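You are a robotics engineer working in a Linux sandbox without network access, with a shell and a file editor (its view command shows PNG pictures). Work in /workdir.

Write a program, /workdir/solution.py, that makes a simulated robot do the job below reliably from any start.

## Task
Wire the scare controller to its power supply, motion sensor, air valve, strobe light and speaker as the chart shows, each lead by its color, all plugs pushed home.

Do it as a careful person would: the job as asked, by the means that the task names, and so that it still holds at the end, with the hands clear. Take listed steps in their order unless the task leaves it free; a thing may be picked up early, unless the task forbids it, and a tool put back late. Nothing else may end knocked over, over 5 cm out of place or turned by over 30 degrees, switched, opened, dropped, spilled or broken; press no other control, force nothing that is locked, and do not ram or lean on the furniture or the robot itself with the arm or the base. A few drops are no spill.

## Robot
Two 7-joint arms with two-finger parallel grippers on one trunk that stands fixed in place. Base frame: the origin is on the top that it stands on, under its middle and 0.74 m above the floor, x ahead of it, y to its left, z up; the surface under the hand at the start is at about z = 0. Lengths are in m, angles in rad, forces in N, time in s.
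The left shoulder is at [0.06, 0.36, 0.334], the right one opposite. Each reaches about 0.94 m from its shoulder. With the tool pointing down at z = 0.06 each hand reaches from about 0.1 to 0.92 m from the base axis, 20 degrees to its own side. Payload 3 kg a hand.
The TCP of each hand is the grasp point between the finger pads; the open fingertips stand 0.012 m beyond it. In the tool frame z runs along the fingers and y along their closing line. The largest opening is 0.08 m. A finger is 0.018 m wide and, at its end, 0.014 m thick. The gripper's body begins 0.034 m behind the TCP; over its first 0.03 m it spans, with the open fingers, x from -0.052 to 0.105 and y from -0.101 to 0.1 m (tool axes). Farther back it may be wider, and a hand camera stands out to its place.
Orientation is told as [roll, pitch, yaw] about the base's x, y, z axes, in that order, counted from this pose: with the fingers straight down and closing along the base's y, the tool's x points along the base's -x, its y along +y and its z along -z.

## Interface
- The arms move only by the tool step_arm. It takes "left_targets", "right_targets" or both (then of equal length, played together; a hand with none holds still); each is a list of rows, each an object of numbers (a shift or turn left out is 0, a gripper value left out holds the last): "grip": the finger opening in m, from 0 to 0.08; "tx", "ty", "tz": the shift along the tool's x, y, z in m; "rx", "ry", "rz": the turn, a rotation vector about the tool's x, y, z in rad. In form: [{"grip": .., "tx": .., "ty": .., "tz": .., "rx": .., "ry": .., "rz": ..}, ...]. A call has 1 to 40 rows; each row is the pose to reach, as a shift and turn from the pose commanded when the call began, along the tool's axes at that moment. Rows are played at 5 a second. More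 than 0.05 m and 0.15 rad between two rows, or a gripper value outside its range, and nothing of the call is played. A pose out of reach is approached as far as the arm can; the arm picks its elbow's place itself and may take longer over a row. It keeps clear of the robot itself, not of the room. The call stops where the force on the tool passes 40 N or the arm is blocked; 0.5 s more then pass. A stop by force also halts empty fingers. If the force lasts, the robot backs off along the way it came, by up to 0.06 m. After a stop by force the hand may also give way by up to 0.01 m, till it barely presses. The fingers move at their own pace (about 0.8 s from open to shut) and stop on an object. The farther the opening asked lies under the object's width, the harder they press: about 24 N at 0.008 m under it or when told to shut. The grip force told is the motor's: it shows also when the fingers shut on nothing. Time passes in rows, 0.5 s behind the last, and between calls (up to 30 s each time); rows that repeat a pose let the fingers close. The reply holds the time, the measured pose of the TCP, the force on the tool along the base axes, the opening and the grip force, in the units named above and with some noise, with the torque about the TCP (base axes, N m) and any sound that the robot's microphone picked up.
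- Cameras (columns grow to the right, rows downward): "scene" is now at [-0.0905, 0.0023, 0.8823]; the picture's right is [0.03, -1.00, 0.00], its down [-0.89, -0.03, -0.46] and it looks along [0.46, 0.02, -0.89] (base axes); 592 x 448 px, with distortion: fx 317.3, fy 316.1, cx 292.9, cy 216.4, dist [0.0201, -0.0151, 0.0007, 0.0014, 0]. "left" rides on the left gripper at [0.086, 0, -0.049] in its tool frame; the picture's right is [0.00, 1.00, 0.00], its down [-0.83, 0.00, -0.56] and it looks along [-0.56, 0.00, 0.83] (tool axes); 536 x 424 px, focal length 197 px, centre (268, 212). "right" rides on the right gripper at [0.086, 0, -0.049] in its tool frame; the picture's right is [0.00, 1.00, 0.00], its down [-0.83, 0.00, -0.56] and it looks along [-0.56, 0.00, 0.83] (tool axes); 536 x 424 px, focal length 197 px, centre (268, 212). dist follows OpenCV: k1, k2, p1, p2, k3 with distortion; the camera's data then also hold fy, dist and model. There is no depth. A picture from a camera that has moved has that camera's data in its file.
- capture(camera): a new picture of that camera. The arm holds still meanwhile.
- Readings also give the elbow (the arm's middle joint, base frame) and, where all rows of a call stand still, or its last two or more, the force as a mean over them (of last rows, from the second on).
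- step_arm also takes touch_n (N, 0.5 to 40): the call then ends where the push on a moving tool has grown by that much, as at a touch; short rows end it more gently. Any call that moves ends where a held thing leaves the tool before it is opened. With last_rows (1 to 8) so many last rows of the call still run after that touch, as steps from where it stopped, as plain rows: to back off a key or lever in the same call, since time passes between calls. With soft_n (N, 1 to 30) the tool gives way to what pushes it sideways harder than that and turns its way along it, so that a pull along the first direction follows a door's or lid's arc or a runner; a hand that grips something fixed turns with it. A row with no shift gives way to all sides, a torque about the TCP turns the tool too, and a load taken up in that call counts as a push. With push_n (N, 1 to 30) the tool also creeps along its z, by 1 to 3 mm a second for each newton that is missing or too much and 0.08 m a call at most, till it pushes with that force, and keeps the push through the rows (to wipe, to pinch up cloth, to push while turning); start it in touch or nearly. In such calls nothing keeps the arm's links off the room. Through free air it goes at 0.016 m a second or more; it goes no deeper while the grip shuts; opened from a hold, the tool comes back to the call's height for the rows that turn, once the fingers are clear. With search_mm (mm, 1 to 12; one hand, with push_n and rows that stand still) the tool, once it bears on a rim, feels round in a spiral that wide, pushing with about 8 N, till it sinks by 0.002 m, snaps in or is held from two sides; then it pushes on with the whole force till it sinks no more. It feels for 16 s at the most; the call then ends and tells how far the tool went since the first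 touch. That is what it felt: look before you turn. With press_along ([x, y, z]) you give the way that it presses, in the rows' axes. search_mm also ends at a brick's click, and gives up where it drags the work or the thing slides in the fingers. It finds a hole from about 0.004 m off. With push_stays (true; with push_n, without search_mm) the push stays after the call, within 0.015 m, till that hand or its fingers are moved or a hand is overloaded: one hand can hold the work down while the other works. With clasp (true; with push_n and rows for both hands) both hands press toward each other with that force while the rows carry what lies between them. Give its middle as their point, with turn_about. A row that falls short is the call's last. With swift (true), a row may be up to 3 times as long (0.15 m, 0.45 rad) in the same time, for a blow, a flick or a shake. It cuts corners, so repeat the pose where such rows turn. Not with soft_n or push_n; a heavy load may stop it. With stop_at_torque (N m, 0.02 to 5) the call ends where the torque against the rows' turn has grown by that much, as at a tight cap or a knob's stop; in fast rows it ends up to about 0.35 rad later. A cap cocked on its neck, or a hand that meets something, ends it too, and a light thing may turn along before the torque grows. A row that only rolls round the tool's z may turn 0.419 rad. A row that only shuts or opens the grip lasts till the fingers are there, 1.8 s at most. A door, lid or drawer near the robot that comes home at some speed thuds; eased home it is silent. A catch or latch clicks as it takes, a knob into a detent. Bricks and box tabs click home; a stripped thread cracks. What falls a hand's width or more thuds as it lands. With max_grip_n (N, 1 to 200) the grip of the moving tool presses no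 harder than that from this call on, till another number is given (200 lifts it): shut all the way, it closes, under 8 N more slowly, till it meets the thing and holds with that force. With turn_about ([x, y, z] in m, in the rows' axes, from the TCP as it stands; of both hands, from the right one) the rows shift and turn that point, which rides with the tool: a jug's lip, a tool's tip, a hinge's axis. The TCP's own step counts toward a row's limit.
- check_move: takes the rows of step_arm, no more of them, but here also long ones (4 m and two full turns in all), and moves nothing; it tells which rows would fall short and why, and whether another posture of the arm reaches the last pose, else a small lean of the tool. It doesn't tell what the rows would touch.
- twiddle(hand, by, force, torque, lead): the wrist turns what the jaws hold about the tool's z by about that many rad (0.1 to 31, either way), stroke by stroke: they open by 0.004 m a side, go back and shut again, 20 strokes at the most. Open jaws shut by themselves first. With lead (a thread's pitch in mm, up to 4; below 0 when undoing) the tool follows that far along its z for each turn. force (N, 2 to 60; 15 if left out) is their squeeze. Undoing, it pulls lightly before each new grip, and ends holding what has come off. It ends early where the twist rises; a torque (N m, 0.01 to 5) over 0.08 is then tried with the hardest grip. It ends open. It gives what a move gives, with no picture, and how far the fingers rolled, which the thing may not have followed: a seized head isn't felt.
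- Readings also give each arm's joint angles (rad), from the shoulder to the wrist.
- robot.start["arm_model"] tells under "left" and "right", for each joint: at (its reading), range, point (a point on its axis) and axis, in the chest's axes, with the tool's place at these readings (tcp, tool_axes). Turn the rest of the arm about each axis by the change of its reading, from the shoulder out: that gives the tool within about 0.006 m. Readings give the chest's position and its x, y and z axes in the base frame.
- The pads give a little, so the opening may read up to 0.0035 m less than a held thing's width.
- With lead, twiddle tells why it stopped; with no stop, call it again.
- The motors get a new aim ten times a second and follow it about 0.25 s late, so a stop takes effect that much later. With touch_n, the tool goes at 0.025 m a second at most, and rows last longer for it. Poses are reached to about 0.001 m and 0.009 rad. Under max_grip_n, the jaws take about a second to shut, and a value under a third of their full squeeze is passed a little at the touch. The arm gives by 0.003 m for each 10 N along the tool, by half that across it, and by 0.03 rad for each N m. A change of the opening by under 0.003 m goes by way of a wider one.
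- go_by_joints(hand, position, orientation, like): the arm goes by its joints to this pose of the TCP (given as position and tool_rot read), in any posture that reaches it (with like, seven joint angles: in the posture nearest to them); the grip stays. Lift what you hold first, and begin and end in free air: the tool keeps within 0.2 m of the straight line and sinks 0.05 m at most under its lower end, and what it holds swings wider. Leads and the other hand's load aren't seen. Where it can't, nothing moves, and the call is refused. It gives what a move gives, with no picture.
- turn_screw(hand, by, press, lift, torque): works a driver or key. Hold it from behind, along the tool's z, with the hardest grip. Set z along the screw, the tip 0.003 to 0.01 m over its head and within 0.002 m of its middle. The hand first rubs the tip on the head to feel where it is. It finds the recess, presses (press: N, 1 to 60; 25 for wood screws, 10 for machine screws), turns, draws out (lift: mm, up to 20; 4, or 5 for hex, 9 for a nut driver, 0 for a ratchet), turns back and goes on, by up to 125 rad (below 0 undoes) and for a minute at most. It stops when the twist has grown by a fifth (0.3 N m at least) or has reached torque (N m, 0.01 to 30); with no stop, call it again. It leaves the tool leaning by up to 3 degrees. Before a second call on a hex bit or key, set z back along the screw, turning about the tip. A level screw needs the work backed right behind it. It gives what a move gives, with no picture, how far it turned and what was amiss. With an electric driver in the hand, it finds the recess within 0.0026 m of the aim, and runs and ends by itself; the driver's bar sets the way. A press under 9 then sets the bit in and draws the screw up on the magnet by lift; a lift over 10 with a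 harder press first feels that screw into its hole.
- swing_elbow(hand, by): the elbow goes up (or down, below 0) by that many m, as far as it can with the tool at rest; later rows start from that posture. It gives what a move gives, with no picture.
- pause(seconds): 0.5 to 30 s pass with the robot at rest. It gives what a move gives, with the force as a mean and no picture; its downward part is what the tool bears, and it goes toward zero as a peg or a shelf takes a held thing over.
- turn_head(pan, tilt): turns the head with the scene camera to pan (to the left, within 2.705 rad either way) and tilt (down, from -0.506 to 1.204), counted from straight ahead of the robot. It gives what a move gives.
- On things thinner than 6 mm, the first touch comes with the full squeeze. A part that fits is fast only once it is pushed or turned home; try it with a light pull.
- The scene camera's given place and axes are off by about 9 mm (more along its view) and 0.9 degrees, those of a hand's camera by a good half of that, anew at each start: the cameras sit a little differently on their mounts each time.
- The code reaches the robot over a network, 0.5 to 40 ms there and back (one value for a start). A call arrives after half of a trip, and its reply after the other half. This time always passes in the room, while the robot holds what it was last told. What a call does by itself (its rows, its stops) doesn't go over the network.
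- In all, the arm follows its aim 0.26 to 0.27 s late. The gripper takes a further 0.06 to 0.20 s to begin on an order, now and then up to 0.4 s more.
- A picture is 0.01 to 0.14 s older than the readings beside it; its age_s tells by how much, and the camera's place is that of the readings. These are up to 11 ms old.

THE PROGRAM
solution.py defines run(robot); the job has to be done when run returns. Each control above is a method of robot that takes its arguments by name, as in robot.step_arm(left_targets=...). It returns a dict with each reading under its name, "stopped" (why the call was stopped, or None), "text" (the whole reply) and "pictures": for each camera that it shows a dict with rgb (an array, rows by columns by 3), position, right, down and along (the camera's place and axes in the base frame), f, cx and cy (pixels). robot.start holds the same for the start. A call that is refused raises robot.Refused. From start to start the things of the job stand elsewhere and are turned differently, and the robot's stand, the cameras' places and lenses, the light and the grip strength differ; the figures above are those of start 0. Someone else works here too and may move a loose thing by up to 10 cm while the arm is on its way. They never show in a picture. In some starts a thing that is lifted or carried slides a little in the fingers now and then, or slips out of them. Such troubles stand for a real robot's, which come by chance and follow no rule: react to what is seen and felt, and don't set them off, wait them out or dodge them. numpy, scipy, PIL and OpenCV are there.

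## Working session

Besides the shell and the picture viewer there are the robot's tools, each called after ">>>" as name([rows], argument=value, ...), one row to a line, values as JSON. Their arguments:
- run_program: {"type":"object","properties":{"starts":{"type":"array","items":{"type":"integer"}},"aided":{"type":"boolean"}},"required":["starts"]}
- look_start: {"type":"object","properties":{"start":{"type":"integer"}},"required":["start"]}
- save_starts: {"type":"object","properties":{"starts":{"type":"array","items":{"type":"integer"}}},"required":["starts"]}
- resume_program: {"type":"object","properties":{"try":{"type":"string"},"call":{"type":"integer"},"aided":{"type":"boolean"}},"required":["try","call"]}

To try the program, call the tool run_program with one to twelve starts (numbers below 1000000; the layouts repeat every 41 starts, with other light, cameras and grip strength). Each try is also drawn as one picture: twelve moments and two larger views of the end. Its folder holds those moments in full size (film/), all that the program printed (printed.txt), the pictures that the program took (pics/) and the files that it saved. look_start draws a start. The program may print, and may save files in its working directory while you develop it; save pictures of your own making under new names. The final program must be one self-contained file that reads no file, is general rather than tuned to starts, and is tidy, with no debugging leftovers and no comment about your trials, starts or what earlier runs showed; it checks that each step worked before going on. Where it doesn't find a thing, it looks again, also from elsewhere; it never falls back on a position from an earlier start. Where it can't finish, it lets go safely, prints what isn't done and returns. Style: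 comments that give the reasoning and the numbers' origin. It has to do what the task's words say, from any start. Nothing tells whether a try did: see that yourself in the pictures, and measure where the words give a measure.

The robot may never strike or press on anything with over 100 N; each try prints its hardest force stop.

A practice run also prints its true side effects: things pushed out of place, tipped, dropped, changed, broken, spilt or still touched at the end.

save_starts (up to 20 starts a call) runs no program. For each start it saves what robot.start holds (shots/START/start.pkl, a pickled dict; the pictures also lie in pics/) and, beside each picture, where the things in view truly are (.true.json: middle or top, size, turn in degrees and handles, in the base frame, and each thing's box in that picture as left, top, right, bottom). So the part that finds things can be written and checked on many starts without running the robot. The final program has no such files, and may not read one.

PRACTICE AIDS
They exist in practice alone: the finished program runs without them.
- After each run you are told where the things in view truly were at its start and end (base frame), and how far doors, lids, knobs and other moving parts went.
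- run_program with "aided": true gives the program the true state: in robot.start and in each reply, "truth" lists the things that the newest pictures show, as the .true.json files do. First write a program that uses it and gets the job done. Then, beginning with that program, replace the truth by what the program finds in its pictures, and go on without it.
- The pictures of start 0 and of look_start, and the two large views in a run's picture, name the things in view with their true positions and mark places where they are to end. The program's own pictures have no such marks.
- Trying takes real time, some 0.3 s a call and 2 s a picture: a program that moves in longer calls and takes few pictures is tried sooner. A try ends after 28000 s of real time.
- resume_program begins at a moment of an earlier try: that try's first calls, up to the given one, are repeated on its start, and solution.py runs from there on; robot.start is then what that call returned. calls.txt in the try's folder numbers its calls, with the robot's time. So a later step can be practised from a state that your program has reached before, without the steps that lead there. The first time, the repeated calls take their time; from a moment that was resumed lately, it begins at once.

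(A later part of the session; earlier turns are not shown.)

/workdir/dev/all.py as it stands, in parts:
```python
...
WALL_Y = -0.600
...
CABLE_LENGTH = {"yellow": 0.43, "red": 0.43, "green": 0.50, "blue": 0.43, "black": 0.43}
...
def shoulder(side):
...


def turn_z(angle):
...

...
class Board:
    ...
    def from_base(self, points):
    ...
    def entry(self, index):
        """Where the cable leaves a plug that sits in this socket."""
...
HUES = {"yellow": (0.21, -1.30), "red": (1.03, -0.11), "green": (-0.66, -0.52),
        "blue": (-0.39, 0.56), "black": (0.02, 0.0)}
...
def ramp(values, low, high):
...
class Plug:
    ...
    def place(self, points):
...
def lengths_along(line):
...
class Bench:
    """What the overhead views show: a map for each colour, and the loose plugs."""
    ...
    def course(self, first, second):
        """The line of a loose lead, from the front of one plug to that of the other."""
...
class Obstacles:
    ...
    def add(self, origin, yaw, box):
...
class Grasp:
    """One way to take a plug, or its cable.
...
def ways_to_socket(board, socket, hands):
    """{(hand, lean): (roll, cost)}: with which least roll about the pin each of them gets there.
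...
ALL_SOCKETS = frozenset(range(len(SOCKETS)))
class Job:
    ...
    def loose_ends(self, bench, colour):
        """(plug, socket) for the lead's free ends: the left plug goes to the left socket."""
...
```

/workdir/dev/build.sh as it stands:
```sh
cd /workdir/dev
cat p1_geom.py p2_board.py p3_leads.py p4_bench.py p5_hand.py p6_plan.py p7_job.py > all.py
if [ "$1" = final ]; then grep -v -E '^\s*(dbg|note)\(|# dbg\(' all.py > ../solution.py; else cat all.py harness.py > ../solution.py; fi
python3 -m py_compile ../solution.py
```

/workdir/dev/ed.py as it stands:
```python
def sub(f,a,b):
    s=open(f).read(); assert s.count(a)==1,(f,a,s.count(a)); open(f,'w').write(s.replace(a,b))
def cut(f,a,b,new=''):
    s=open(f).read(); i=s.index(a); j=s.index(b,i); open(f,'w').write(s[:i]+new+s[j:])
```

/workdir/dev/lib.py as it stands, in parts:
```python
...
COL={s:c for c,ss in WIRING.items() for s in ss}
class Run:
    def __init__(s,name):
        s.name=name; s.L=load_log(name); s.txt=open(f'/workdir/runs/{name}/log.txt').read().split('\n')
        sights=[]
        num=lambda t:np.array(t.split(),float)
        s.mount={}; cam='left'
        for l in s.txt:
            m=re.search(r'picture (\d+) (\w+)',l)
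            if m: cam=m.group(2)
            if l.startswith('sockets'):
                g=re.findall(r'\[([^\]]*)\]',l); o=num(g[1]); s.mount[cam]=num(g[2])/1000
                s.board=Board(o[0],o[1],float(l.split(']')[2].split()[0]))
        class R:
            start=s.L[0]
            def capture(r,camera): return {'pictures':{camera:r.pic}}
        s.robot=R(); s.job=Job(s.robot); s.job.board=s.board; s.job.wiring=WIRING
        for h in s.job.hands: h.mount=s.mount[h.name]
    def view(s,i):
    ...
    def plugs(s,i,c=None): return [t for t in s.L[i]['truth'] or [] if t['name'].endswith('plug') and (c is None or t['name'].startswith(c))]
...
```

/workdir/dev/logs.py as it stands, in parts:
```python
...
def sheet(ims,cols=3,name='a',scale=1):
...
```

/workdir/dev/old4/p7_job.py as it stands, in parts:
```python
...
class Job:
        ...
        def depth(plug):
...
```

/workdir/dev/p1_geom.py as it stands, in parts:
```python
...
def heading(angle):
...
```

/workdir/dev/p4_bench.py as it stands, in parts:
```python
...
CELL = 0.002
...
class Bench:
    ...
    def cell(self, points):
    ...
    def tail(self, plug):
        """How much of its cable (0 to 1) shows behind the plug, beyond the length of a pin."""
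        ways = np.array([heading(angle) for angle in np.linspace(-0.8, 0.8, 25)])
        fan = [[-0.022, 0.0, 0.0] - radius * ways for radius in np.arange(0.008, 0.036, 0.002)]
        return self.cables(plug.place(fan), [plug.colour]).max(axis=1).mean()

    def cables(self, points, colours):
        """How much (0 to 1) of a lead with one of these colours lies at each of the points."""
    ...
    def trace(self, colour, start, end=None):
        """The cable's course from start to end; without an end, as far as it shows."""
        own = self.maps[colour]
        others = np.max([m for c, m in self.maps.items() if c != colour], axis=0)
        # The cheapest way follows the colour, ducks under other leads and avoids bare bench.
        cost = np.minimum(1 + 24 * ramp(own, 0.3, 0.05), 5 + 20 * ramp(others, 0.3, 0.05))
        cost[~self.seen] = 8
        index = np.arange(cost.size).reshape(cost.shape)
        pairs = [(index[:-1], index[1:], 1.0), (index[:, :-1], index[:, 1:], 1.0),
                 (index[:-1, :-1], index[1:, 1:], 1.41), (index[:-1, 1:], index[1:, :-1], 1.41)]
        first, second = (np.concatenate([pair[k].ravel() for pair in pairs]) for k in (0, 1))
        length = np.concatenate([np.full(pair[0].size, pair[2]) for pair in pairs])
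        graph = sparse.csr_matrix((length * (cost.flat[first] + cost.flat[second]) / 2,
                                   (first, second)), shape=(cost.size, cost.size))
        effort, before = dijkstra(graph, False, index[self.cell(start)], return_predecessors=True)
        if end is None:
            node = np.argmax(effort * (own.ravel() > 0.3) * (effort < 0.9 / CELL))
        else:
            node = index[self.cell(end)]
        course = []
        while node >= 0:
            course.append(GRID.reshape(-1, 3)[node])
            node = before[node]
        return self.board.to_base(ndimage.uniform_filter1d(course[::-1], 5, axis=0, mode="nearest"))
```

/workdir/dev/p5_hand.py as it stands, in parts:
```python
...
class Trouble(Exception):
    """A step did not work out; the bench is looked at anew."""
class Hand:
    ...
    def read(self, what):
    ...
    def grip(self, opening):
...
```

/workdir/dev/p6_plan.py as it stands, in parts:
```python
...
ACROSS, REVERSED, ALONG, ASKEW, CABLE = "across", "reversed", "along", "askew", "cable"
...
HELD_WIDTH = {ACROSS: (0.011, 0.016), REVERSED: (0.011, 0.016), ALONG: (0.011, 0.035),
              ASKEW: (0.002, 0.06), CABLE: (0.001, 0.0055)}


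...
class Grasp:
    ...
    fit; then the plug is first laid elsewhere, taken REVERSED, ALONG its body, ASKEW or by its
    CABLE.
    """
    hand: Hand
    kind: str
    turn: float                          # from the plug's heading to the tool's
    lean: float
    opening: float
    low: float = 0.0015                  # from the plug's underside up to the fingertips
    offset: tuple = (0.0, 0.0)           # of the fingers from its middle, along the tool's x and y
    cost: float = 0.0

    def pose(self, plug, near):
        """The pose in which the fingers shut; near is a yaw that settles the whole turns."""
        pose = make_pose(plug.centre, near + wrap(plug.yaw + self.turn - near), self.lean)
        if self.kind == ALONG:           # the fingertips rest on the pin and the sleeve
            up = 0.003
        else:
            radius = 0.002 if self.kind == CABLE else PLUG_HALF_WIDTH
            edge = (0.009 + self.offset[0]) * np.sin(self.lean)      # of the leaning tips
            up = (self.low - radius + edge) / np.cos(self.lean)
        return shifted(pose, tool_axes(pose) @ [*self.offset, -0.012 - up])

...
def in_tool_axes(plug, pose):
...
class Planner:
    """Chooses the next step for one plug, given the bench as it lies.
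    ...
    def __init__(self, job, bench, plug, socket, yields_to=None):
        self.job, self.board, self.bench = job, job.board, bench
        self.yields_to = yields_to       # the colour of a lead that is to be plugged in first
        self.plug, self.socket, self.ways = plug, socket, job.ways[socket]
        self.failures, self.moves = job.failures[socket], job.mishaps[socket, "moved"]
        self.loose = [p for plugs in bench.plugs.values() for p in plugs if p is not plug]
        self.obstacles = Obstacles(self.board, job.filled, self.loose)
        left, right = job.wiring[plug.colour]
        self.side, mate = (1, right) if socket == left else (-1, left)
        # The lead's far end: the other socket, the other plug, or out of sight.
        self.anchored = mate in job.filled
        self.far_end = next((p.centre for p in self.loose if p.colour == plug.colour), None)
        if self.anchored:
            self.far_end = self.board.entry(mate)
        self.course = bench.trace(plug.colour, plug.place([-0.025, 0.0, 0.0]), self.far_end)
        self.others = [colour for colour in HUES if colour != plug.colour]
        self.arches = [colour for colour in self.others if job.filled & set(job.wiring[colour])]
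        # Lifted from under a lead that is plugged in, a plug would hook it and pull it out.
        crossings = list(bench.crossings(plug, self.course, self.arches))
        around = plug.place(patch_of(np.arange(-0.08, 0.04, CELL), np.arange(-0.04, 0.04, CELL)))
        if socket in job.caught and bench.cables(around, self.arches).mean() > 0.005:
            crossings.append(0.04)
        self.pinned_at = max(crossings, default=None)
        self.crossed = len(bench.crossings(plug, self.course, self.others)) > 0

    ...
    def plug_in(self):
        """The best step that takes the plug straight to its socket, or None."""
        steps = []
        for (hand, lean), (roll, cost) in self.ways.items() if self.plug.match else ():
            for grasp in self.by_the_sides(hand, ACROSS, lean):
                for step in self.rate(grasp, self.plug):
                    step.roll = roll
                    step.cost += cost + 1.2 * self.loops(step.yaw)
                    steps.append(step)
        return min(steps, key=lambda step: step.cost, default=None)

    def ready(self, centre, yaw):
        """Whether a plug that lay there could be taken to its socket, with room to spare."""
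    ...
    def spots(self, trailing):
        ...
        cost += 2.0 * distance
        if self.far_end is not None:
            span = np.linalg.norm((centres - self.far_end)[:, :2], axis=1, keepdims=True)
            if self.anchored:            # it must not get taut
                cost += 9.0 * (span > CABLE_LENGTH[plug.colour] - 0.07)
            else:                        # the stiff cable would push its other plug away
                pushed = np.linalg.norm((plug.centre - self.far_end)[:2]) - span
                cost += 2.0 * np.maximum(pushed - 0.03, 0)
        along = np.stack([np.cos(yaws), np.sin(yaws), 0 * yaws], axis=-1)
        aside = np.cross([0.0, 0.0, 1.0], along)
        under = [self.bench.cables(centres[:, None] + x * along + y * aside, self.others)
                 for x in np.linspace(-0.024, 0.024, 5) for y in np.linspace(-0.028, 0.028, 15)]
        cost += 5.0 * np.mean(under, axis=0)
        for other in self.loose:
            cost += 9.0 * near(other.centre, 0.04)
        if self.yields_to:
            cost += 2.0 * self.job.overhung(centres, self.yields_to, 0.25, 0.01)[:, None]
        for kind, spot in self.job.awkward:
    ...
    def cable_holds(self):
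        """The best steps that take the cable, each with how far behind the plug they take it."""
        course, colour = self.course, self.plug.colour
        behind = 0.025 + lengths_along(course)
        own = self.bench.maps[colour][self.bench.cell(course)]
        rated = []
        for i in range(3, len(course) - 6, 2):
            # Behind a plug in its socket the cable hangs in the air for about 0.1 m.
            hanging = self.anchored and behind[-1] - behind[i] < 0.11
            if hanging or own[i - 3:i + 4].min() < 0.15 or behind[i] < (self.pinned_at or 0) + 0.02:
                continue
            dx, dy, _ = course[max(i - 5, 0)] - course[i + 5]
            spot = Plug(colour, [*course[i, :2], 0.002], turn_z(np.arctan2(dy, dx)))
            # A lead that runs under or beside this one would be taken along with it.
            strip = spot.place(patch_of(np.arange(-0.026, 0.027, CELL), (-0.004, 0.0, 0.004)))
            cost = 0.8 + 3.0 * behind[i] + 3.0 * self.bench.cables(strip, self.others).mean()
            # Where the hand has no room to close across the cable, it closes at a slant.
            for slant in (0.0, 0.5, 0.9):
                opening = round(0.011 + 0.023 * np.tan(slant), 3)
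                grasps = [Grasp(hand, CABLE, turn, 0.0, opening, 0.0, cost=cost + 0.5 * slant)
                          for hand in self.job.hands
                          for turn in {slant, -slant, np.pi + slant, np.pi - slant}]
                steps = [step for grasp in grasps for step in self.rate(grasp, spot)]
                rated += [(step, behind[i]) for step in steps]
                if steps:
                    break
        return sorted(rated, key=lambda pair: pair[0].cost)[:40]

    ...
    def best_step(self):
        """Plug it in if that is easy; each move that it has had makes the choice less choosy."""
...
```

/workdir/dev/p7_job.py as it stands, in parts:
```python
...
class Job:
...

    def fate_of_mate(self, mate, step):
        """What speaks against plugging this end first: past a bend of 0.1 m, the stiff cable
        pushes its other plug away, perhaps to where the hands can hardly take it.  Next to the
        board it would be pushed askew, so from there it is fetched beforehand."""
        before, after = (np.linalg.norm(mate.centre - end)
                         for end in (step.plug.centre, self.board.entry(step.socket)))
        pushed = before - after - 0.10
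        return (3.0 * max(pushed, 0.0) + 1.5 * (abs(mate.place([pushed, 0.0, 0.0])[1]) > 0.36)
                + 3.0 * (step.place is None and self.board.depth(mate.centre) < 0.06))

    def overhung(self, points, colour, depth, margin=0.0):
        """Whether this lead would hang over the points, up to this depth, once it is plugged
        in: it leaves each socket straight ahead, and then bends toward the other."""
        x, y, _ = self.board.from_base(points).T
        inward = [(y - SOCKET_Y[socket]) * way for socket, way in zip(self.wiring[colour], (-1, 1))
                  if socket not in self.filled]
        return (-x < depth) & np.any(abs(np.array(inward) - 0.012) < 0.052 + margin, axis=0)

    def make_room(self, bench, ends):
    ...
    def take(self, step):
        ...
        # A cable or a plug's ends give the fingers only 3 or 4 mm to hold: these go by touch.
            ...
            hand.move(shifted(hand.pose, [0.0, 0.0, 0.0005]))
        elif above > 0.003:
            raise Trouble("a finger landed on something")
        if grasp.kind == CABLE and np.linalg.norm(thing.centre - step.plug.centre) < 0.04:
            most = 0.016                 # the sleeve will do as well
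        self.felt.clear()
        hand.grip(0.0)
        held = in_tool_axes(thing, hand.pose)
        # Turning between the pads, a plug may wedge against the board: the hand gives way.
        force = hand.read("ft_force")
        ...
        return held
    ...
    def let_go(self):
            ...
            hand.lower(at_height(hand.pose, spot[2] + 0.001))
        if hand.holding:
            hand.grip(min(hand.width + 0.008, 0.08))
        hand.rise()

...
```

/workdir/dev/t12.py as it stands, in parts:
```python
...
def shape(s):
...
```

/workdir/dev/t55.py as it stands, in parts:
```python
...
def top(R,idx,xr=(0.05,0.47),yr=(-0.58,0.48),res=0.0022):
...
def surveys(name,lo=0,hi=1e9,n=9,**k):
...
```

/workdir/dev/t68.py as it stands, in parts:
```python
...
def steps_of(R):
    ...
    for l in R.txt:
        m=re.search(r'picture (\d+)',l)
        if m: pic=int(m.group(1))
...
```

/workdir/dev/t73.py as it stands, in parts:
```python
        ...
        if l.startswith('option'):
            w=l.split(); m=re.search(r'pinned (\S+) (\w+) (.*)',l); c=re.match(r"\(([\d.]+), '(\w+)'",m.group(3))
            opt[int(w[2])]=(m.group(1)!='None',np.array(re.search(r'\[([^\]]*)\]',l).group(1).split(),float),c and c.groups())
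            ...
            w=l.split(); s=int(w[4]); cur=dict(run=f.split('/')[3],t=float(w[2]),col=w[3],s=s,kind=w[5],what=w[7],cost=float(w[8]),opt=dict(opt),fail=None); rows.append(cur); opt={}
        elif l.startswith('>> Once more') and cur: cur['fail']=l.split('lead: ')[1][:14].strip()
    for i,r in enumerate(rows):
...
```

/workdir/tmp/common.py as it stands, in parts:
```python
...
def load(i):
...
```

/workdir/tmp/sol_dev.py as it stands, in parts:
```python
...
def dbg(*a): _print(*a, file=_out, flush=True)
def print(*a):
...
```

```bash
cd /workdir/dev; cat > t74.py <<'E'
import glob,re,collections,numpy as np
rows=[]
for f in sorted(glob.glob('/workdir/runs/0[23][0-9]_*/log.txt')):
    L=open(f).read().split('\n'); g=None; st=0
    for i,l in enumerate(L):
        if l.startswith('Grasp('):
            m=re.search(r"kind='(\w+)'.*lean=([\d.]+).*low=([\d.]+)",l); g=(m.group(1),float(m.group(2)),float(m.group(3))); st=1
        elif l.startswith('aim 2'): z=float(re.search(r'\[([^\]]*)\]',l).group(1).split()[2]); e=re.search(r'ERR \[([^\]]*)\]',l); ez=float(e.group(1).split()[2])/1000 if e else 0
        elif st==1 and "'touch_n': 3.0" in l:
            st=0
            if g[0] in('across','reversed'):
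                tz=eval(re.search(r'\[[^\]]*\]',l).group(0))[2]; tip=tz-0.012*np.cos(g[1])-0.009*np.sin(g[1])
                nx=L[i+1]; w=re.search(r' w (\S+)',nx)
                rows.append((g[2],tip,z,z-ez,w and float(w.group(1)),f.split('/')[3],'stop' if 'stopped' in l else ''))
hi=[r for r in rows if r[0]>0.004]; lo=[r for r in rows if r[0]<0.004]
print(len(hi),len(lo))
for name,rs in(('hi',hi),('lo',lo)):
    print(name,np.percentile([(r[1]-r[3])*1000 for r in rs],[0,5,25,50,75,95,100]).round(1))
for r in sorted(rows,key=lambda r:r[3]-r[1])[:28]: print(r[0],'tip %.1f est %.1f true %.1f'%(r[1]*1e3,r[2]*1e3,r[3]*1e3),r[4:])
E
python3 t74.py
```

```text
521 288
hi [-8.1 -4.  -2.9 -2.3 -1.7 -0.1  8.4]
lo [-7.7 -6.7 -6.  -5.4 -4.7 -3.8  6.3]
0.0045 tip 15.3 est 6.3 true 6.9 (None, '027_start92', 'stop')
0.0045 tip 14.4 est 6.4 true 6.7 (None, '027_start92', 'stop')
0.0045 tip 13.5 est 7.1 true 7.0 (None, '025_start59', 'stop')
0.0045 tip 14.1 est 7.0 true 7.6 (None, '027_start63', 'stop')
0.0015 tip 12.5 est 7.5 true 6.2 (None, '027_start63', 'stop')
0.0045 tip 12.2 est 7.2 true 6.5 (None, '027_start63', 'stop')
0.0045 tip 12.6 est 7.5 true 7.1 (None, '027_start100', 'stop')
0.0045 tip 13.4 est 10.3 true 7.9 (None, '027_start63', 'stop')
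0.0045 tip 12.6 est 7.1 true 7.1 (None, '030_start35', 'stop')
0.0045 tip 13.7 est 8.5 true 9.0 (None, '027_start63', 'stop')
0.0045 tip 14.5 est 8.2 true 10.0 (None, '027_start63', 'stop')
0.0045 tip 14.6 est 8.6 true 11.0 (None, '027_start63', 'stop')
0.0045 tip 9.3 est 7.6 true 7.0 (None, '030_start92', 'stop')
0.0045 tip 9.3 est 8.4 true 8.1 (None, '020_start34', 'stop')
0.0045 tip 8.0 est 6.6 true 6.9 (None, '023_start94', '')
0.0045 tip 8.9 est 9.2 true 8.0 (0.0134, '023_start58', '')
0.0045 tip 7.8 est 7.7 true 7.0 (0.0129, '023_start94', '')
0.0045 tip 8.8 est 9.1 true 8.1 (0.0023, '020_start34', '')
0.0045 tip 9.7 est 10.4 true 9.1 (0.0144, '020_start34', '')
0.0015 tip 7.5 est 7.3 true 7.0 (None, '023_start93', 'stop')
0.0045 tip 7.5 est 7.2 true 7.0 (0.0133, '030_start70', 'stop')
0.0045 tip 7.3 est 6.9 true 7.0 (0.013, '021_start0', 'stop')
0.0045 tip 7.3 est 7.5 true 7.0 (0.0133, '030_start90', '')
0.0045 tip 7.4 est 8.5 true 7.2 (0.0133, '020_start30', '')
0.0045 tip 7.1 est 7.1 true 7.0 (0.0133, '027_start57', '')
0.0045 tip 7.0 est 6.8 true 7.0 (0.013, '030_start38', '')
0.0045 tip 6.9 est 7.8 true 7.0 (0.0132, '023_start56', '')
0.0045 tip 6.9 est 7.8 true 7.0 (0.0133, '023_start90', '')
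```

```bash
cd /workdir/dev; mkdir -p old13; cp p*.py old13/; python3 - <<'E'
from ed import *
sub('p6_plan.py','''    low: float = 0.0015                  # from the plug's underside up to the fingertips
''','''    low: float = 0.0015                  # from the bench up to the fingertips
''')
sub('p6_plan.py','''            edge = (0.009 + self.offset[0]) * np.sin(self.lean)      # of the leaning tips
            up = (self.low - radius + edge) / np.cos(self.lean)
''','''            # They stay low on a plug that is propped up: held too high, it would squirt out.
            tips = max(self.low - plug.centre[2], min(self.low, 0.0015) - radius)
            edge = (0.009 + self.offset[0]) * np.sin(self.lean)      # of the leaning tips
            up = (tips + edge) / np.cos(self.lean)
''')
sub('p6_plan.py','''              ASKEW: (0.002, 0.06), CABLE: (0.001, 0.0055)}
''','''              ASKEW: (0.011, 0.06), CABLE: (0.001, 0.0055)}
# This gives the full squeeze on a plug, yet crushes no cable if the plug escapes the fingers.
PLUG_GRIP = 0.005
''')
sub('p7_job.py','''        hand.grip(0.0)
        held = in_tool_axes(thing, hand.pose)
''','''        hand.grip(0.0 if grasp.kind == CABLE else PLUG_GRIP)
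        held = in_tool_axes(thing, hand.pose)
''')
sub('p7_job.py','''        hand.grip(0.0)
        self.filled.discard(socket)
''','''        hand.grip(PLUG_GRIP)
        self.filled.discard(socket)
''')
sub('p7_job.py','''        if hand.holding:
            hand.grip(min(hand.width + 0.008, 0.08))
''','''        if hand.holding or hand.width < 0.01:
            hand.grip(min(hand.width + 0.008, 0.08))
''')
sub('p7_job.py','''        elif above > 0.003:
            raise Trouble("a finger landed on something")
''','''        elif above > min(0.003, 0.0065 - grasp.low):
            raise Trouble("a finger landed on something")
''')
sub('p7_job.py','''            steps = []
            for plug, socket in ends[colour]:
                planner = Planner(self, bench, plug, socket)
                step = planner.best_step()
                if step:
                    step.cost += sum(self.fate_of_mate(mate, step)
                                     for mate, _ in ends[colour] if mate is not plug)
                    steps.append(step)
                dbg("option", colour, socket, plug.centre,''','''            steps = []
            planners = [Planner(self, bench, plug, socket) for plug, socket in ends[colour]]
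            for planner in planners:
                step = planner.best_step()
                if step:
                    step.cost += sum(self.fate_of_mate(mate, step)
                                     for mate in planners if mate is not planner)
                    steps.append(step)
                plug, socket = planner.plug, planner.socket  # dbg(
                dbg("option", colour, socket, plug.centre,''')
cut('p7_job.py','    def fate_of_mate','    def overhung','''    def fate_of_mate(self, mate, step):
        """What speaks against dealing with this end first, given the planner of the other.

        Past a bend of 0.1 m, the stiff cable pushes the other plug away, perhaps to where the
        hands can hardly take it.  Next to the board it would be pushed askew, so from there it
        is fetched beforehand.  From under a lead it is drawn more easily while this end is free.
        """
        plug = mate.plug
        before, after = (np.linalg.norm(plug.centre - end)
                         for end in (step.plug.centre, self.board.entry(step.socket)))
        pushed = before - after - 0.10
        cost = 3.0 * max(pushed, 0.0) + 1.5 * (abs(plug.place([pushed, 0.0, 0.0])[1]) > 0.36)
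        if step.place is None:
            cost += max(3.0 * (self.board.depth(plug.centre) < 0.06),
                        3.8 * (mate.pinned_at is not None))
        return cost

''')
E
bash build.sh; cat t71.py | head -30
```

```text
from lib import *
import lib,glob,time
from multiprocessing import Pool
def one(name):
    R=Run(name); S=R.surveys(); a,b=[(a,b) for a,b in zip(S,S[1:]) if b==a+1][0]; job=R.job
    for h in job.hands: h.elbow_room = job.board.from_base(shoulder(h.side))[1] > WALL_Y + 0.4
    job.ways={s:ways_to_socket(job.board,s,job.hands) for s in ALL_SOCKETS}
    log=[]; lib.dbg=lambda *a:log.append(a)
    t=time.time(); st=job.choose(Bench([R.view(a),R.view(b)],job.board))
    old=[l for l in R.txt if l.startswith('== step ')][0].split()[3:]
    return '%s %s | now %s: %s | was %s  %.0fs'%(name[4:],' '.join('%s<%s'%(l[1],'+'.join(l[2])) for l in log if l[0]=='above' and l[2]),job.colour,st and ' '.join(map(str,(st.plug.colour,st.socket,st.grasp.kind,'in' if st.place is None else 'move',round(st.cost,2)))),' '.join(old),time.time()-t)
if __name__=='__main__':
    names={int(f.split('/')[3][9:])%41:f.split('/')[3] for f in sorted(glob.glob('/workdir/runs/02[01357]_*/log.txt'))}
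    with Pool(2) as p: print('\n'.join(p.map(one,[names[k] for k in sorted(names)],chunksize=1)))
```

```bash
cd /workdir/dev; grep -n "CABLE_LENGTH =" -A2 p*.py; cat > t75.py <<'E'
# replay the planner for every decision at which a plug was pinned
from t55 import *
import glob,lib,pickle
from multiprocessing import Pool
MATE={0:3,3:0,1:2,2:1,4:9,9:4,5:8,8:5,6:7,7:6}
def cases(name):
    out=[]; pics=[]; filled=set(); cur=None; opt={}; seen=set()
    R=None
    for l in open(f'/workdir/runs/{name}/log.txt'):
        m=re.search(r'picture (\d+)',l)
        if m: pics.append(int(m.group(1)))
        if l.startswith('option'):
            w=l.split(); opt[int(w[2])]=re.search(r'pinned (\S+)',l).group(1)!='None'
        elif l.startswith('>> Once more') and cur is not None: filled.discard(cur); cur=None
        elif l.startswith(('== step ','== no step')):
            w=l.split()
            for s,p in opt.items():
                if p and s not in seen and MATE[s] in filled: seen.add(s); out.append((name,s,pics[-1],set(filled),l.strip()))
            opt={}; cur=None
            if len(w)>7 and w[7]=='in': cur=int(w[4]); filled.add(cur)
    return out
def setup(name,last,filled):
    R=Run(name); job=R.job; job.filled=set(filled)
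    for h in job.hands: h.elbow_room = job.board.from_base(shoulder(h.side))[1] > WALL_Y + 0.4
    job.ways={s:ways_to_socket(job.board,s,job.hands) for s in ALL_SOCKETS}
    S=R.surveys(); a=[a for a,b in zip(S,S[1:]) if b==a+1 and b<=last][-1]
    idx=list(range(a,last+1)); return R,idx,Bench([R.view(i) for i in idx],job.board)
def one(c):
    name,s,last,filled,l=c
    R,idx,bench=setup(name,last,filled); job=R.job
    ends=job.loose_ends(bench,COL[s])
    if not ends: return None
    P=Planner(job,bench,ends[0][0],s)
    im=top(R,idx,xr=(0.1,0.47),yr=(-0.42,0.42),res=0.002)
    for p in P.course[::4]: cv2.circle(im,(int((0.42-p[1])/0.002),int((0.47-p[0])/0.002)),1,(255,0,255),-1)
    short=CABLE_LENGTH[COL[s]]-lengths_along(P.course)[-1]
    cv2.putText(im,'%s %s %d %.2f'%(name,COL[s],s,short),(3,178),0,0.45,(255,255,255),1)
    return c,short,im
if __name__=='__main__':
    C=[c for f in sorted(glob.glob('/workdir/runs/0[23][0-9]_*/log.txt')) if int(f.split('/')[3][:3])>=21 for c in cases(f.split('/')[3])]
    with Pool(2) as p: res=[r for r in p.map(one,C,chunksize=1) if r]
    pickle.dump(res,open('/workdir/tmp/pinned.pkl','wb'))
    print(np.sort([r[1] for r in res]).round(2))
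    sheet([r[2] for r in sorted(res,key=lambda r:-r[1])[:12]],3)
E
time python3 t75.py
```

```text
p1_geom.py:39:CABLE_LENGTH = {"yellow": 0.43, "red": 0.43, "green": 0.50, "blue": 0.43, "black": 0.43}
p1_geom.py-40-
p1_geom.py-41-HANDS = ("left", "right")
[-0.03 -0.03 -0.03 -0.03 -0.03 -0.02 -0.02 -0.02 -0.02 -0.02 -0.02 -0.02 -0.02 -0.02 -0.02 -0.02 -0.02 -0.02 -0.02 -0.02 -0.02 -0.02 -0.01 -0.01 -0.01 -0.01 -0.    0.    0.    0.    0.    0.    0.
  0.    0.    0.01  0.01  0.01  0.01  0.01  0.01  0.01  0.01  0.01  0.01  0.01  0.01  0.01  0.01  0.04  0.05  0.06  0.14  0.16  0.17  0.17  0.21  0.22  0.25  0.25  0.27  0.28  0.3   0.32  0.32  0.36]
real	1m17.310s
user	2m30.471s
sys	0m1.518s
```

View /workdir/tmp/a.png

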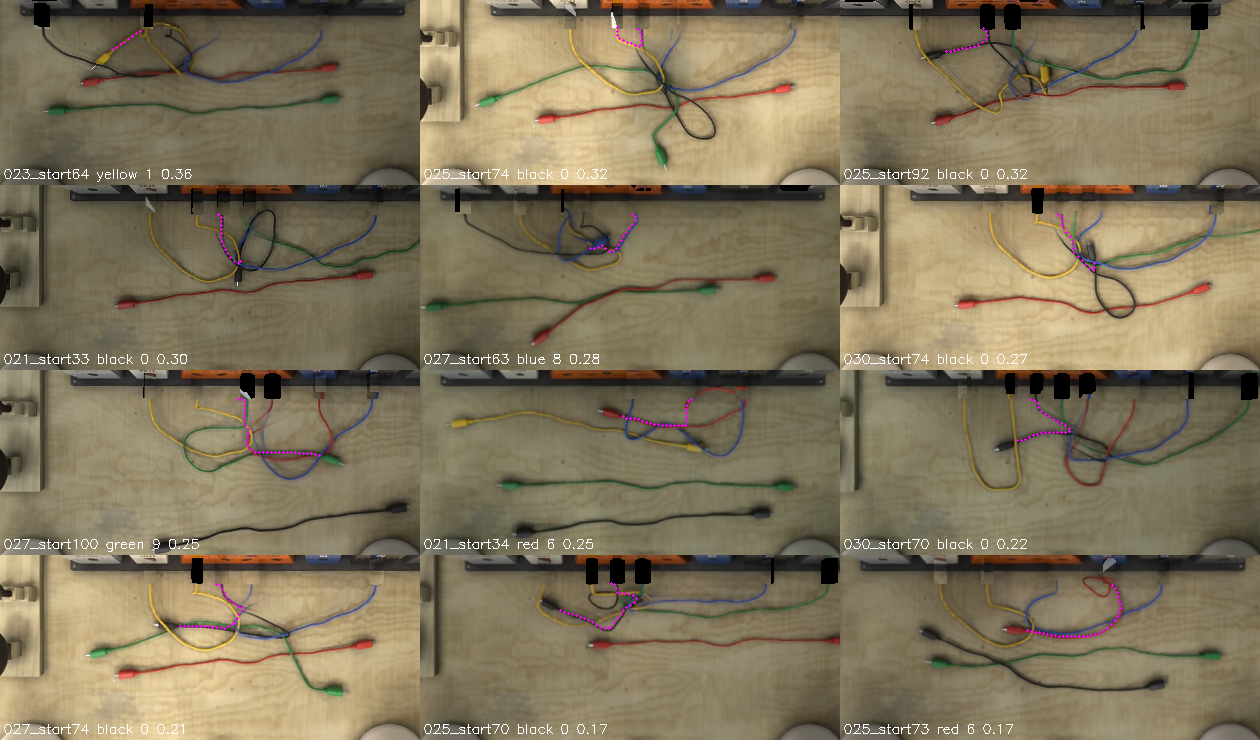

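```bash
cd /workdir/dev; sed -n 1,75p p1_geom.py; python3 - <<'E'
from ed import *
s=open('p4_bench.py').read()
s+='''
    def follow(self, plug):
        """The cable's course from this plug on, as far as it shows.  Unlike the cheapest way,
        this goes straight on where the cable crosses itself, and so round any loop."""
        kink, bend, length = np.meshgrid(np.linspace(-0.3, 0.3, 7), np.linspace(-60, 60, 25),
                                         CELL * np.arange(1, 19), indexing="ij")
        turns = (kink + bend * length).reshape(-1, length.shape[2])
        stiffness = (0.2 * abs(kink) + 0.002 * abs(bend))[..., 0].ravel()
        others = [colour for colour in HUES if colour != plug.colour]
        course, yaw = [plug.place([-0.025, 0.0, 0.0])], plug.yaw + np.pi
        while len(course) * CELL < CABLE_LENGTH[plug.colour]:
            arcs = course[-1] + CELL * np.cumsum(heading(yaw + turns).transpose(1, 2, 0), axis=1)
            own = self.maps[plug.colour][self.cell(arcs)]
            score = np.maximum(ramp(own, 0.05, 0.6), 0.4 * self.cables(arcs, others)).mean(axis=1)
            best = np.argmax(score - stiffness)
            if score[best] < 0.3:
                break
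            course += list(arcs[best, :3])
            yaw += turns[best, 3]
        return np.array(course)
'''
open('p4_bench.py','w').write(s)
E
```

```text
"""Wire the scare controller as its chart shows.

The hand cameras measure the board, read the chart and map the leads by colour.  Then, again
and again: look at the bench, choose one step and carry it out.  A step takes a plug to its
socket, or first lays it where it can be taken well.  Nothing is assumed to have stayed where it
was, so a failed step only leads to another look.  At the end every plug is pressed home.
"""
import collections
import dataclasses
import functools
import itertools

import cv2
import numpy as np
from scipy import ndimage, sparse
from scipy.optimize import least_squares, minimize
from scipy.sparse.csgraph import dijkstra
from scipy.spatial.distance import cdist
from scipy.spatial.transform import Rotation

# ---------------------------------------------------------------- the job's things
# Board frame: origin on the bench under the controller's middle socket, x into the
# devices' front faces, y to the left, z up.  Sizes were measured in hand-camera
# pictures and by touch; where the board stands is found anew in every run.
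SOCKET_Y = np.array([0.270, 0.170, 0.088, 0.044, 0.0, -0.044, -0.088, -0.170, -0.263, -0.370])
SOCKET_Z = 0.042
SOCKETS = np.stack([np.zeros(10), SOCKET_Y, np.full(10, SOCKET_Z)], axis=1)
CONTROLLER = ((0.0, 0.090), (-0.113, 0.113), (0.014, 0.078))
PLATE = ((-0.013, 0.110), (-0.416, 0.333), (0.0, 0.014))
DEVICES = ((0.0, 0.100), (-0.410, 0.320), (0.0, 0.078))
WALL_Y = -0.600
FIXTURES = [PLATE, DEVICES,
            ((0.010, 0.050), (0.150, 0.190), (0.0, 0.098)),          # the sensor's dome
            ((0.028, 0.070), (-0.192, -0.148), (0.0, 0.112)),        # the valve's fittings
            ((-0.228, 0.100), (0.381, 0.700), (0.0, 0.020)),         # the stand of other parts
            ((-0.228, 0.100), (0.395, 0.700), (0.0, 0.100)),         # and what is on it
            ((-0.600, 0.400), (-0.900, WALL_Y), (0.0, 2.0))]         # the wall on the right
SEATED_PLUG = ((-0.042, 0.0), (-0.0095, 0.0095), (-0.009, 0.009))    # about its socket
CABLE_LENGTH = {"yellow": 0.43, "red": 0.43, "green": 0.50, "blue": 0.43, "black": 0.43}

HANDS = ("left", "right")
DOWN = np.diag([-1.0, 1.0, -1.0])        # the tool's axes at zero roll, pitch and yaw
CAMERA = np.array([0.086, 0.0, -0.049])  # in tool axes


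def shoulder(side):
    return np.array([0.06, 0.36 * side, 0.334])


def turn_z(angle):
    c, s = np.cos(angle), np.sin(angle)
    return np.array([[c, -s, 0.0], [s, c, 0.0], [0.0, 0.0, 1.0]])


def make_pose(position, yaw=0.0, lean=0.0, roll=0.0):
    """A tool pose: it faces along yaw with its camera behind, the fingers lean forward,
    and the whole hand is then rolled about the level line that it faces along."""
    return np.array([*position, yaw, lean, roll], float)


def tool_axes(pose):
    return Rotation.from_euler("ZXY", [pose[3], pose[5], -pose[4]]).as_matrix() @ DOWN


def shifted(pose, shift):
    return pose + np.r_[shift, 0.0, 0.0, 0.0]


def at_height(pose, z):
    return shifted(pose, [0.0, 0.0, z - pose[2]])


def heading(angle):
    return np.array([np.cos(angle), np.sin(angle), 0.0])
```

```bash
cd /workdir/dev; python3 - <<'E'
from ed import *
sub('p1_geom.py','''    return np.array([np.cos(angle), np.sin(angle), 0.0])
''','''    return np.stack([np.cos(angle), np.sin(angle), 0.0 * angle], axis=-1)
''')
sub('p4_bench.py','heading(yaw + turns).transpose(1, 2, 0)','heading(yaw + turns)')
sub('p4_bench.py','''np.array([heading(angle) for angle in np.linspace(-0.8, 0.8, 25)])''','heading(np.linspace(-0.8, 0.8, 25))')
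sub('p6_plan.py','''        along = np.stack([np.cos(yaws), np.sin(yaws), 0 * yaws], axis=-1)
''','''        along = heading(yaws)
''')
E
cat > t76.py <<'E'
from t75 import *
def two(r):
    name,s,last,filled,l=r[0]
    R,idx,bench=setup(name,last,filled); job=R.job
    plug=job.loose_ends(bench,COL[s])[0][0]
    c=bench.follow(plug)
    im=top(R,idx,xr=(0.1,0.47),yr=(-0.36,0.36),res=0.0015)
    for p in c[::4]: cv2.circle(im,(int((0.36-p[1])/0.0015),int((0.47-p[0])/0.0015)),1,(255,0,255),-1)
    cv2.putText(im,'%s %s %d %.2f'%(name,COL[s],s,lengths_along(c)[-1]),(3,238),0,0.45,(255,255,255),1)
    return im
if __name__=='__main__':
    res=sorted(pickle.load(open('/workdir/tmp/pinned.pkl','rb')),key=lambda r:-r[1])[:12]
    with Pool(2) as p: sheet(p.map(two,res),3)
E
python3 t76.py
```

```text
(no output)
```

View /workdir/tmp/a.png

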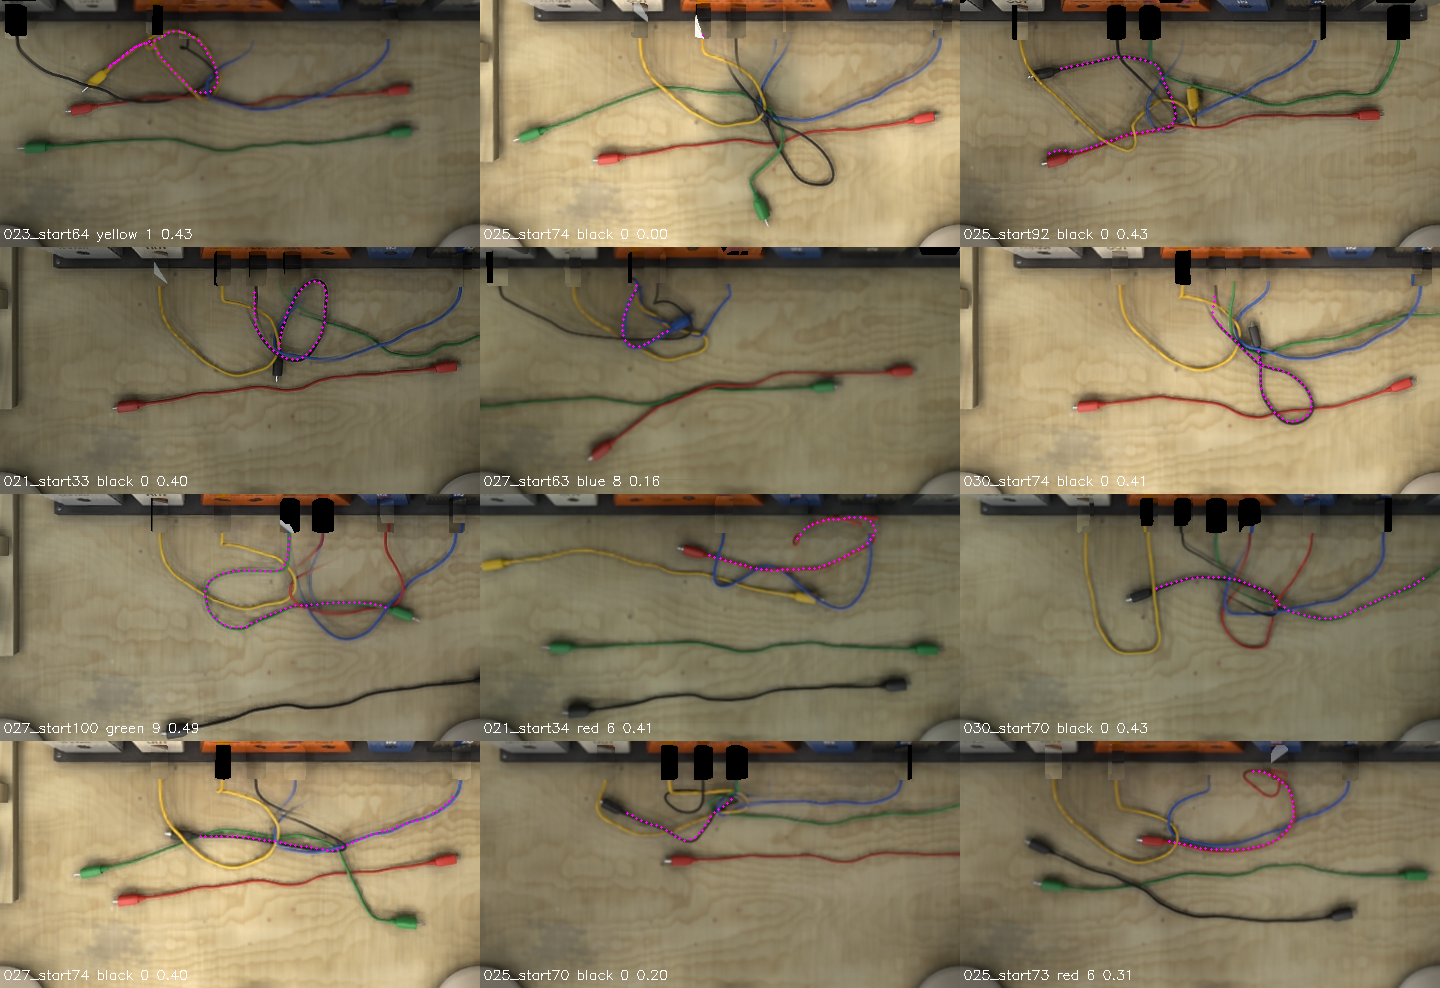

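```bash
cd /workdir/dev; python3 - <<'E'
from ed import *
sub('p4_bench.py','''            if score[best] < 0.3:
''','''            if score[best] < 0.3 or own[best].max() < 0.2:
''')
E
cat > t77.py <<'E'
from t75 import *
def two(r):
    name,s,last,filled,l=r[0]
    R,idx,bench=setup(name,last,filled); job=R.job
    T=[np.array(t['centre']) for i in idx for t in R.plugs(i,COL[s]) if t['centre'][2]<0.03]
    if not T: return None
    T=T[0]; m=MATE[s]
    a=bench.trace(COL[s],job.board.entry(m))
    seated=Plug(COL[s],job.board.entry(m)+0.025*heading(job.board.yaw),turn_z(job.board.yaw))
    b=bench.follow(seated)
    plug=job.loose_ends(bench,COL[s])[0][0]; c=bench.follow(plug); d=bench.trace(COL[s],plug.place([-0.025,0,0]),job.board.entry(m))
    k=min(len(c),120)
    return np.linalg.norm((a[-1]-T)[:2]),np.linalg.norm((b[-1]-T)[:2]),lengths_along(b)[-1],lengths_along(c)[-1],cdist(c[:k,:2],d[:,:2]).min(axis=1).max(),r[1],name,s
if __name__=='__main__':
    res=pickle.load(open('/workdir/tmp/pinned.pkl','rb'))
    with Pool(2) as p: o=[x for x in p.map(two,res) if x]
    a=np.array([x[:6] for x in o])
    print('dijkstra end ok',(a[:,0]<0.04).mean(),'follow end ok',(a[:,1]<0.04).mean())
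    ok=a[:,5]<0.08
    print('follow from plug: len',np.sort(a[ok,3]).round(2)); print('dev',np.sort(a[ok,4]).round(3))
E
python3 t77.py; grep -n "def entry" -A4 p2_board.py
```

```text
dijkstra end ok 0.6060606060606061 follow end ok 0.3484848484848485
follow from plug: len [0.09 0.22 0.25 0.3  0.34 0.37 0.41 0.41 0.41 0.41 0.41 0.41 0.41 0.41 0.41 0.41 0.41 0.41 0.41 0.41 0.41 0.41 0.41 0.42 0.42 0.42 0.42 0.43 0.43 0.43 0.43 0.43 0.43 0.44 0.45 0.48 0.49 0.49 0.5
 0.5  0.5  0.5  0.5  0.5  0.5  0.5  0.5  0.5  0.5  0.5  0.5  0.5 ]
dev [0.002 0.002 0.002 0.002 0.002 0.002 0.002 0.002 0.002 0.002 0.002 0.002 0.002 0.002 0.002 0.002 0.003 0.003 0.003 0.003 0.003 0.003 0.003 0.003 0.003 0.003 0.003 0.003 0.003 0.003 0.003 0.003 0.003
 0.003 0.003 0.003 0.003 0.003 0.003 0.003 0.003 0.003 0.003 0.003 0.003 0.004 0.004 0.004 0.004 0.004 0.004 0.004]
```

```bash
cd /workdir/dev; python3 - <<'E'
from ed import *
sub('p6_plan.py','''        self.others = [colour for colour in HUES if colour != plug.colour]
        self.arches''','''        if lengths_along(self.course)[-1] < CABLE_LENGTH[plug.colour] - 0.08:    # a short cut
            self.course = max(self.course, bench.follow(plug), key=len)
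        self.others = [colour for colour in HUES if colour != plug.colour]
        self.arches''')
sub('p6_plan.py','''            hanging = self.anchored and behind[-1] - behind[i] < 0.11
''','''            hanging = self.anchored and behind[i] > CABLE_LENGTH[colour] - 0.08
''')
E
cat > t78.py <<'E'
from t75 import *
def two(r):
    name,s,last,filled,l=r[0]
    R,idx,bench=setup(name,last,filled); job=R.job
    plug=job.loose_ends(bench,COL[s])[0][0]
    P=Planner(job,bench,plug,s); st=P.best_step()
    im=top(R,idx,xr=(0.1,0.47),yr=(-0.36,0.36),res=0.0015)
    px=lambda p:(int((0.36-p[1])/0.0015),int((0.47-p[0])/0.0015))
    for p in P.course[::4]: cv2.circle(im,px(p),1,(255,0,255),-1)
    if st and st.place is not None: cv2.arrowedLine(im,px(st.thing.centre),px(st.place),(0,255,255),1)
    cv2.putText(im,'%s %s %d %s'%(name,COL[s],s,st and (round(float(st.cost),1),st.grasp.kind)),(3,238),0,0.45,(255,255,255),1)
    cv2.putText(im,l[8:],(3,222),0,0.45,(255,255,255),1)
    return im
if __name__=='__main__':
    res=sorted(pickle.load(open('/workdir/tmp/pinned.pkl','rb')),key=lambda r:-r[1])[:12]
    with Pool(2) as p: sheet(p.map(two,res),3)
E
python3 t78.py
```

```text
(no output)
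```

View /workdir/tmp/a.png

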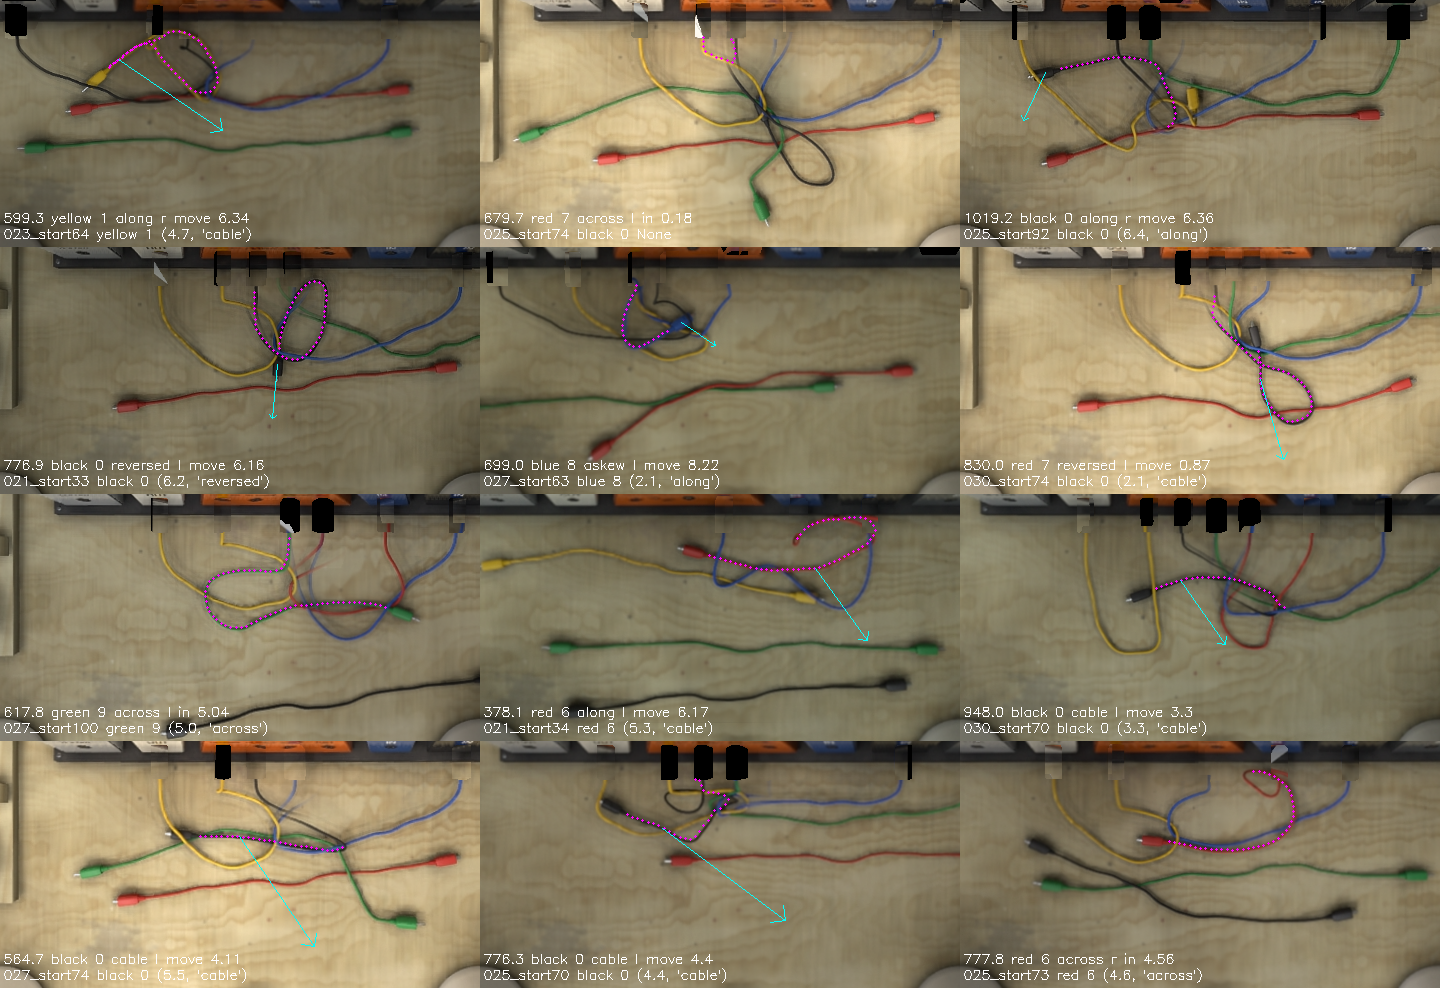

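```bash
cd /workdir/dev; python3 - <<'E'
from ed import *
sub('p4_bench.py','''            node = np.argmax(effort * (own.ravel() > 0.3) * (effort < 0.9 / CELL))
''','''            # The way on which most of the cable shows, for the least effort besides.
            tree = sparse.csr_matrix((0.01 + (own.flat[before >= 0] > 0.2), (
                before[before >= 0], np.flatnonzero(before >= 0))), shape=graph.shape)
            node = np.argmax(dijkstra(tree, True, index[self.cell(start)]) - EFF * effort)
''')
E
sed -i 's/^LYING = /EFF = 0.1\nLYING = /' p4_bench.py
cat > t77.py <<'E'
from t75 import *
def two(r):
    name,s,last,filled,l=r[0]
    R,idx,bench=setup(name,last,filled); job=R.job
    T=[np.array(t['centre']) for i in idx for t in R.plugs(i,COL[s]) if t['centre'][2]<0.03]
    if not T: return None
    T=T[0]; m=MATE[s]; out=[]
    for e in (0.03,0.06,0.1,0.2):
        lib.EFF=e; a=bench.trace(COL[s],job.board.entry(m)); out.append(np.linalg.norm((a[-1]-T)[:2]))
    return out+[r[1]]
if __name__=='__main__':
    res=pickle.load(open('/workdir/tmp/pinned.pkl','rb'))
    with Pool(2) as p: a=np.array([x for x in p.map(two,res) if x])
    print((a[:,:4]<0.04).mean(axis=0), (a[a[:,4]<0.08,:4]<0.04).mean(axis=0)); print(a[a[:,4]>0.08].round(2))
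E
python3 t77.py
```

```text
[0.803  0.8636 0.8485 0.8485] [0.9423 1.     1.     1.    ]
[[0.27 0.14 0.14 0.14 0.3 ]
 [0.02 0.02 0.28 0.28 0.25]
 [0.19 0.19 0.19 0.18 0.36]
 [0.02 0.02 0.02 0.02 0.17]
 [0.02 0.02 0.02 0.02 0.17]
 [0.14 0.14 0.14 0.14 0.32]
 [0.11 0.11 0.11 0.11 0.14]
 [0.51 0.01 0.01 0.01 0.32]
 [0.16 0.16 0.16 0.16 0.25]
 [0.09 0.09 0.09 0.09 0.28]
 [0.39 0.37 0.37 0.22 0.21]
 [0.2  0.2  0.2  0.27 0.16]
 [0.02 0.02 0.02 0.02 0.22]
 [0.15 0.15 0.15 0.15 0.27]]
```

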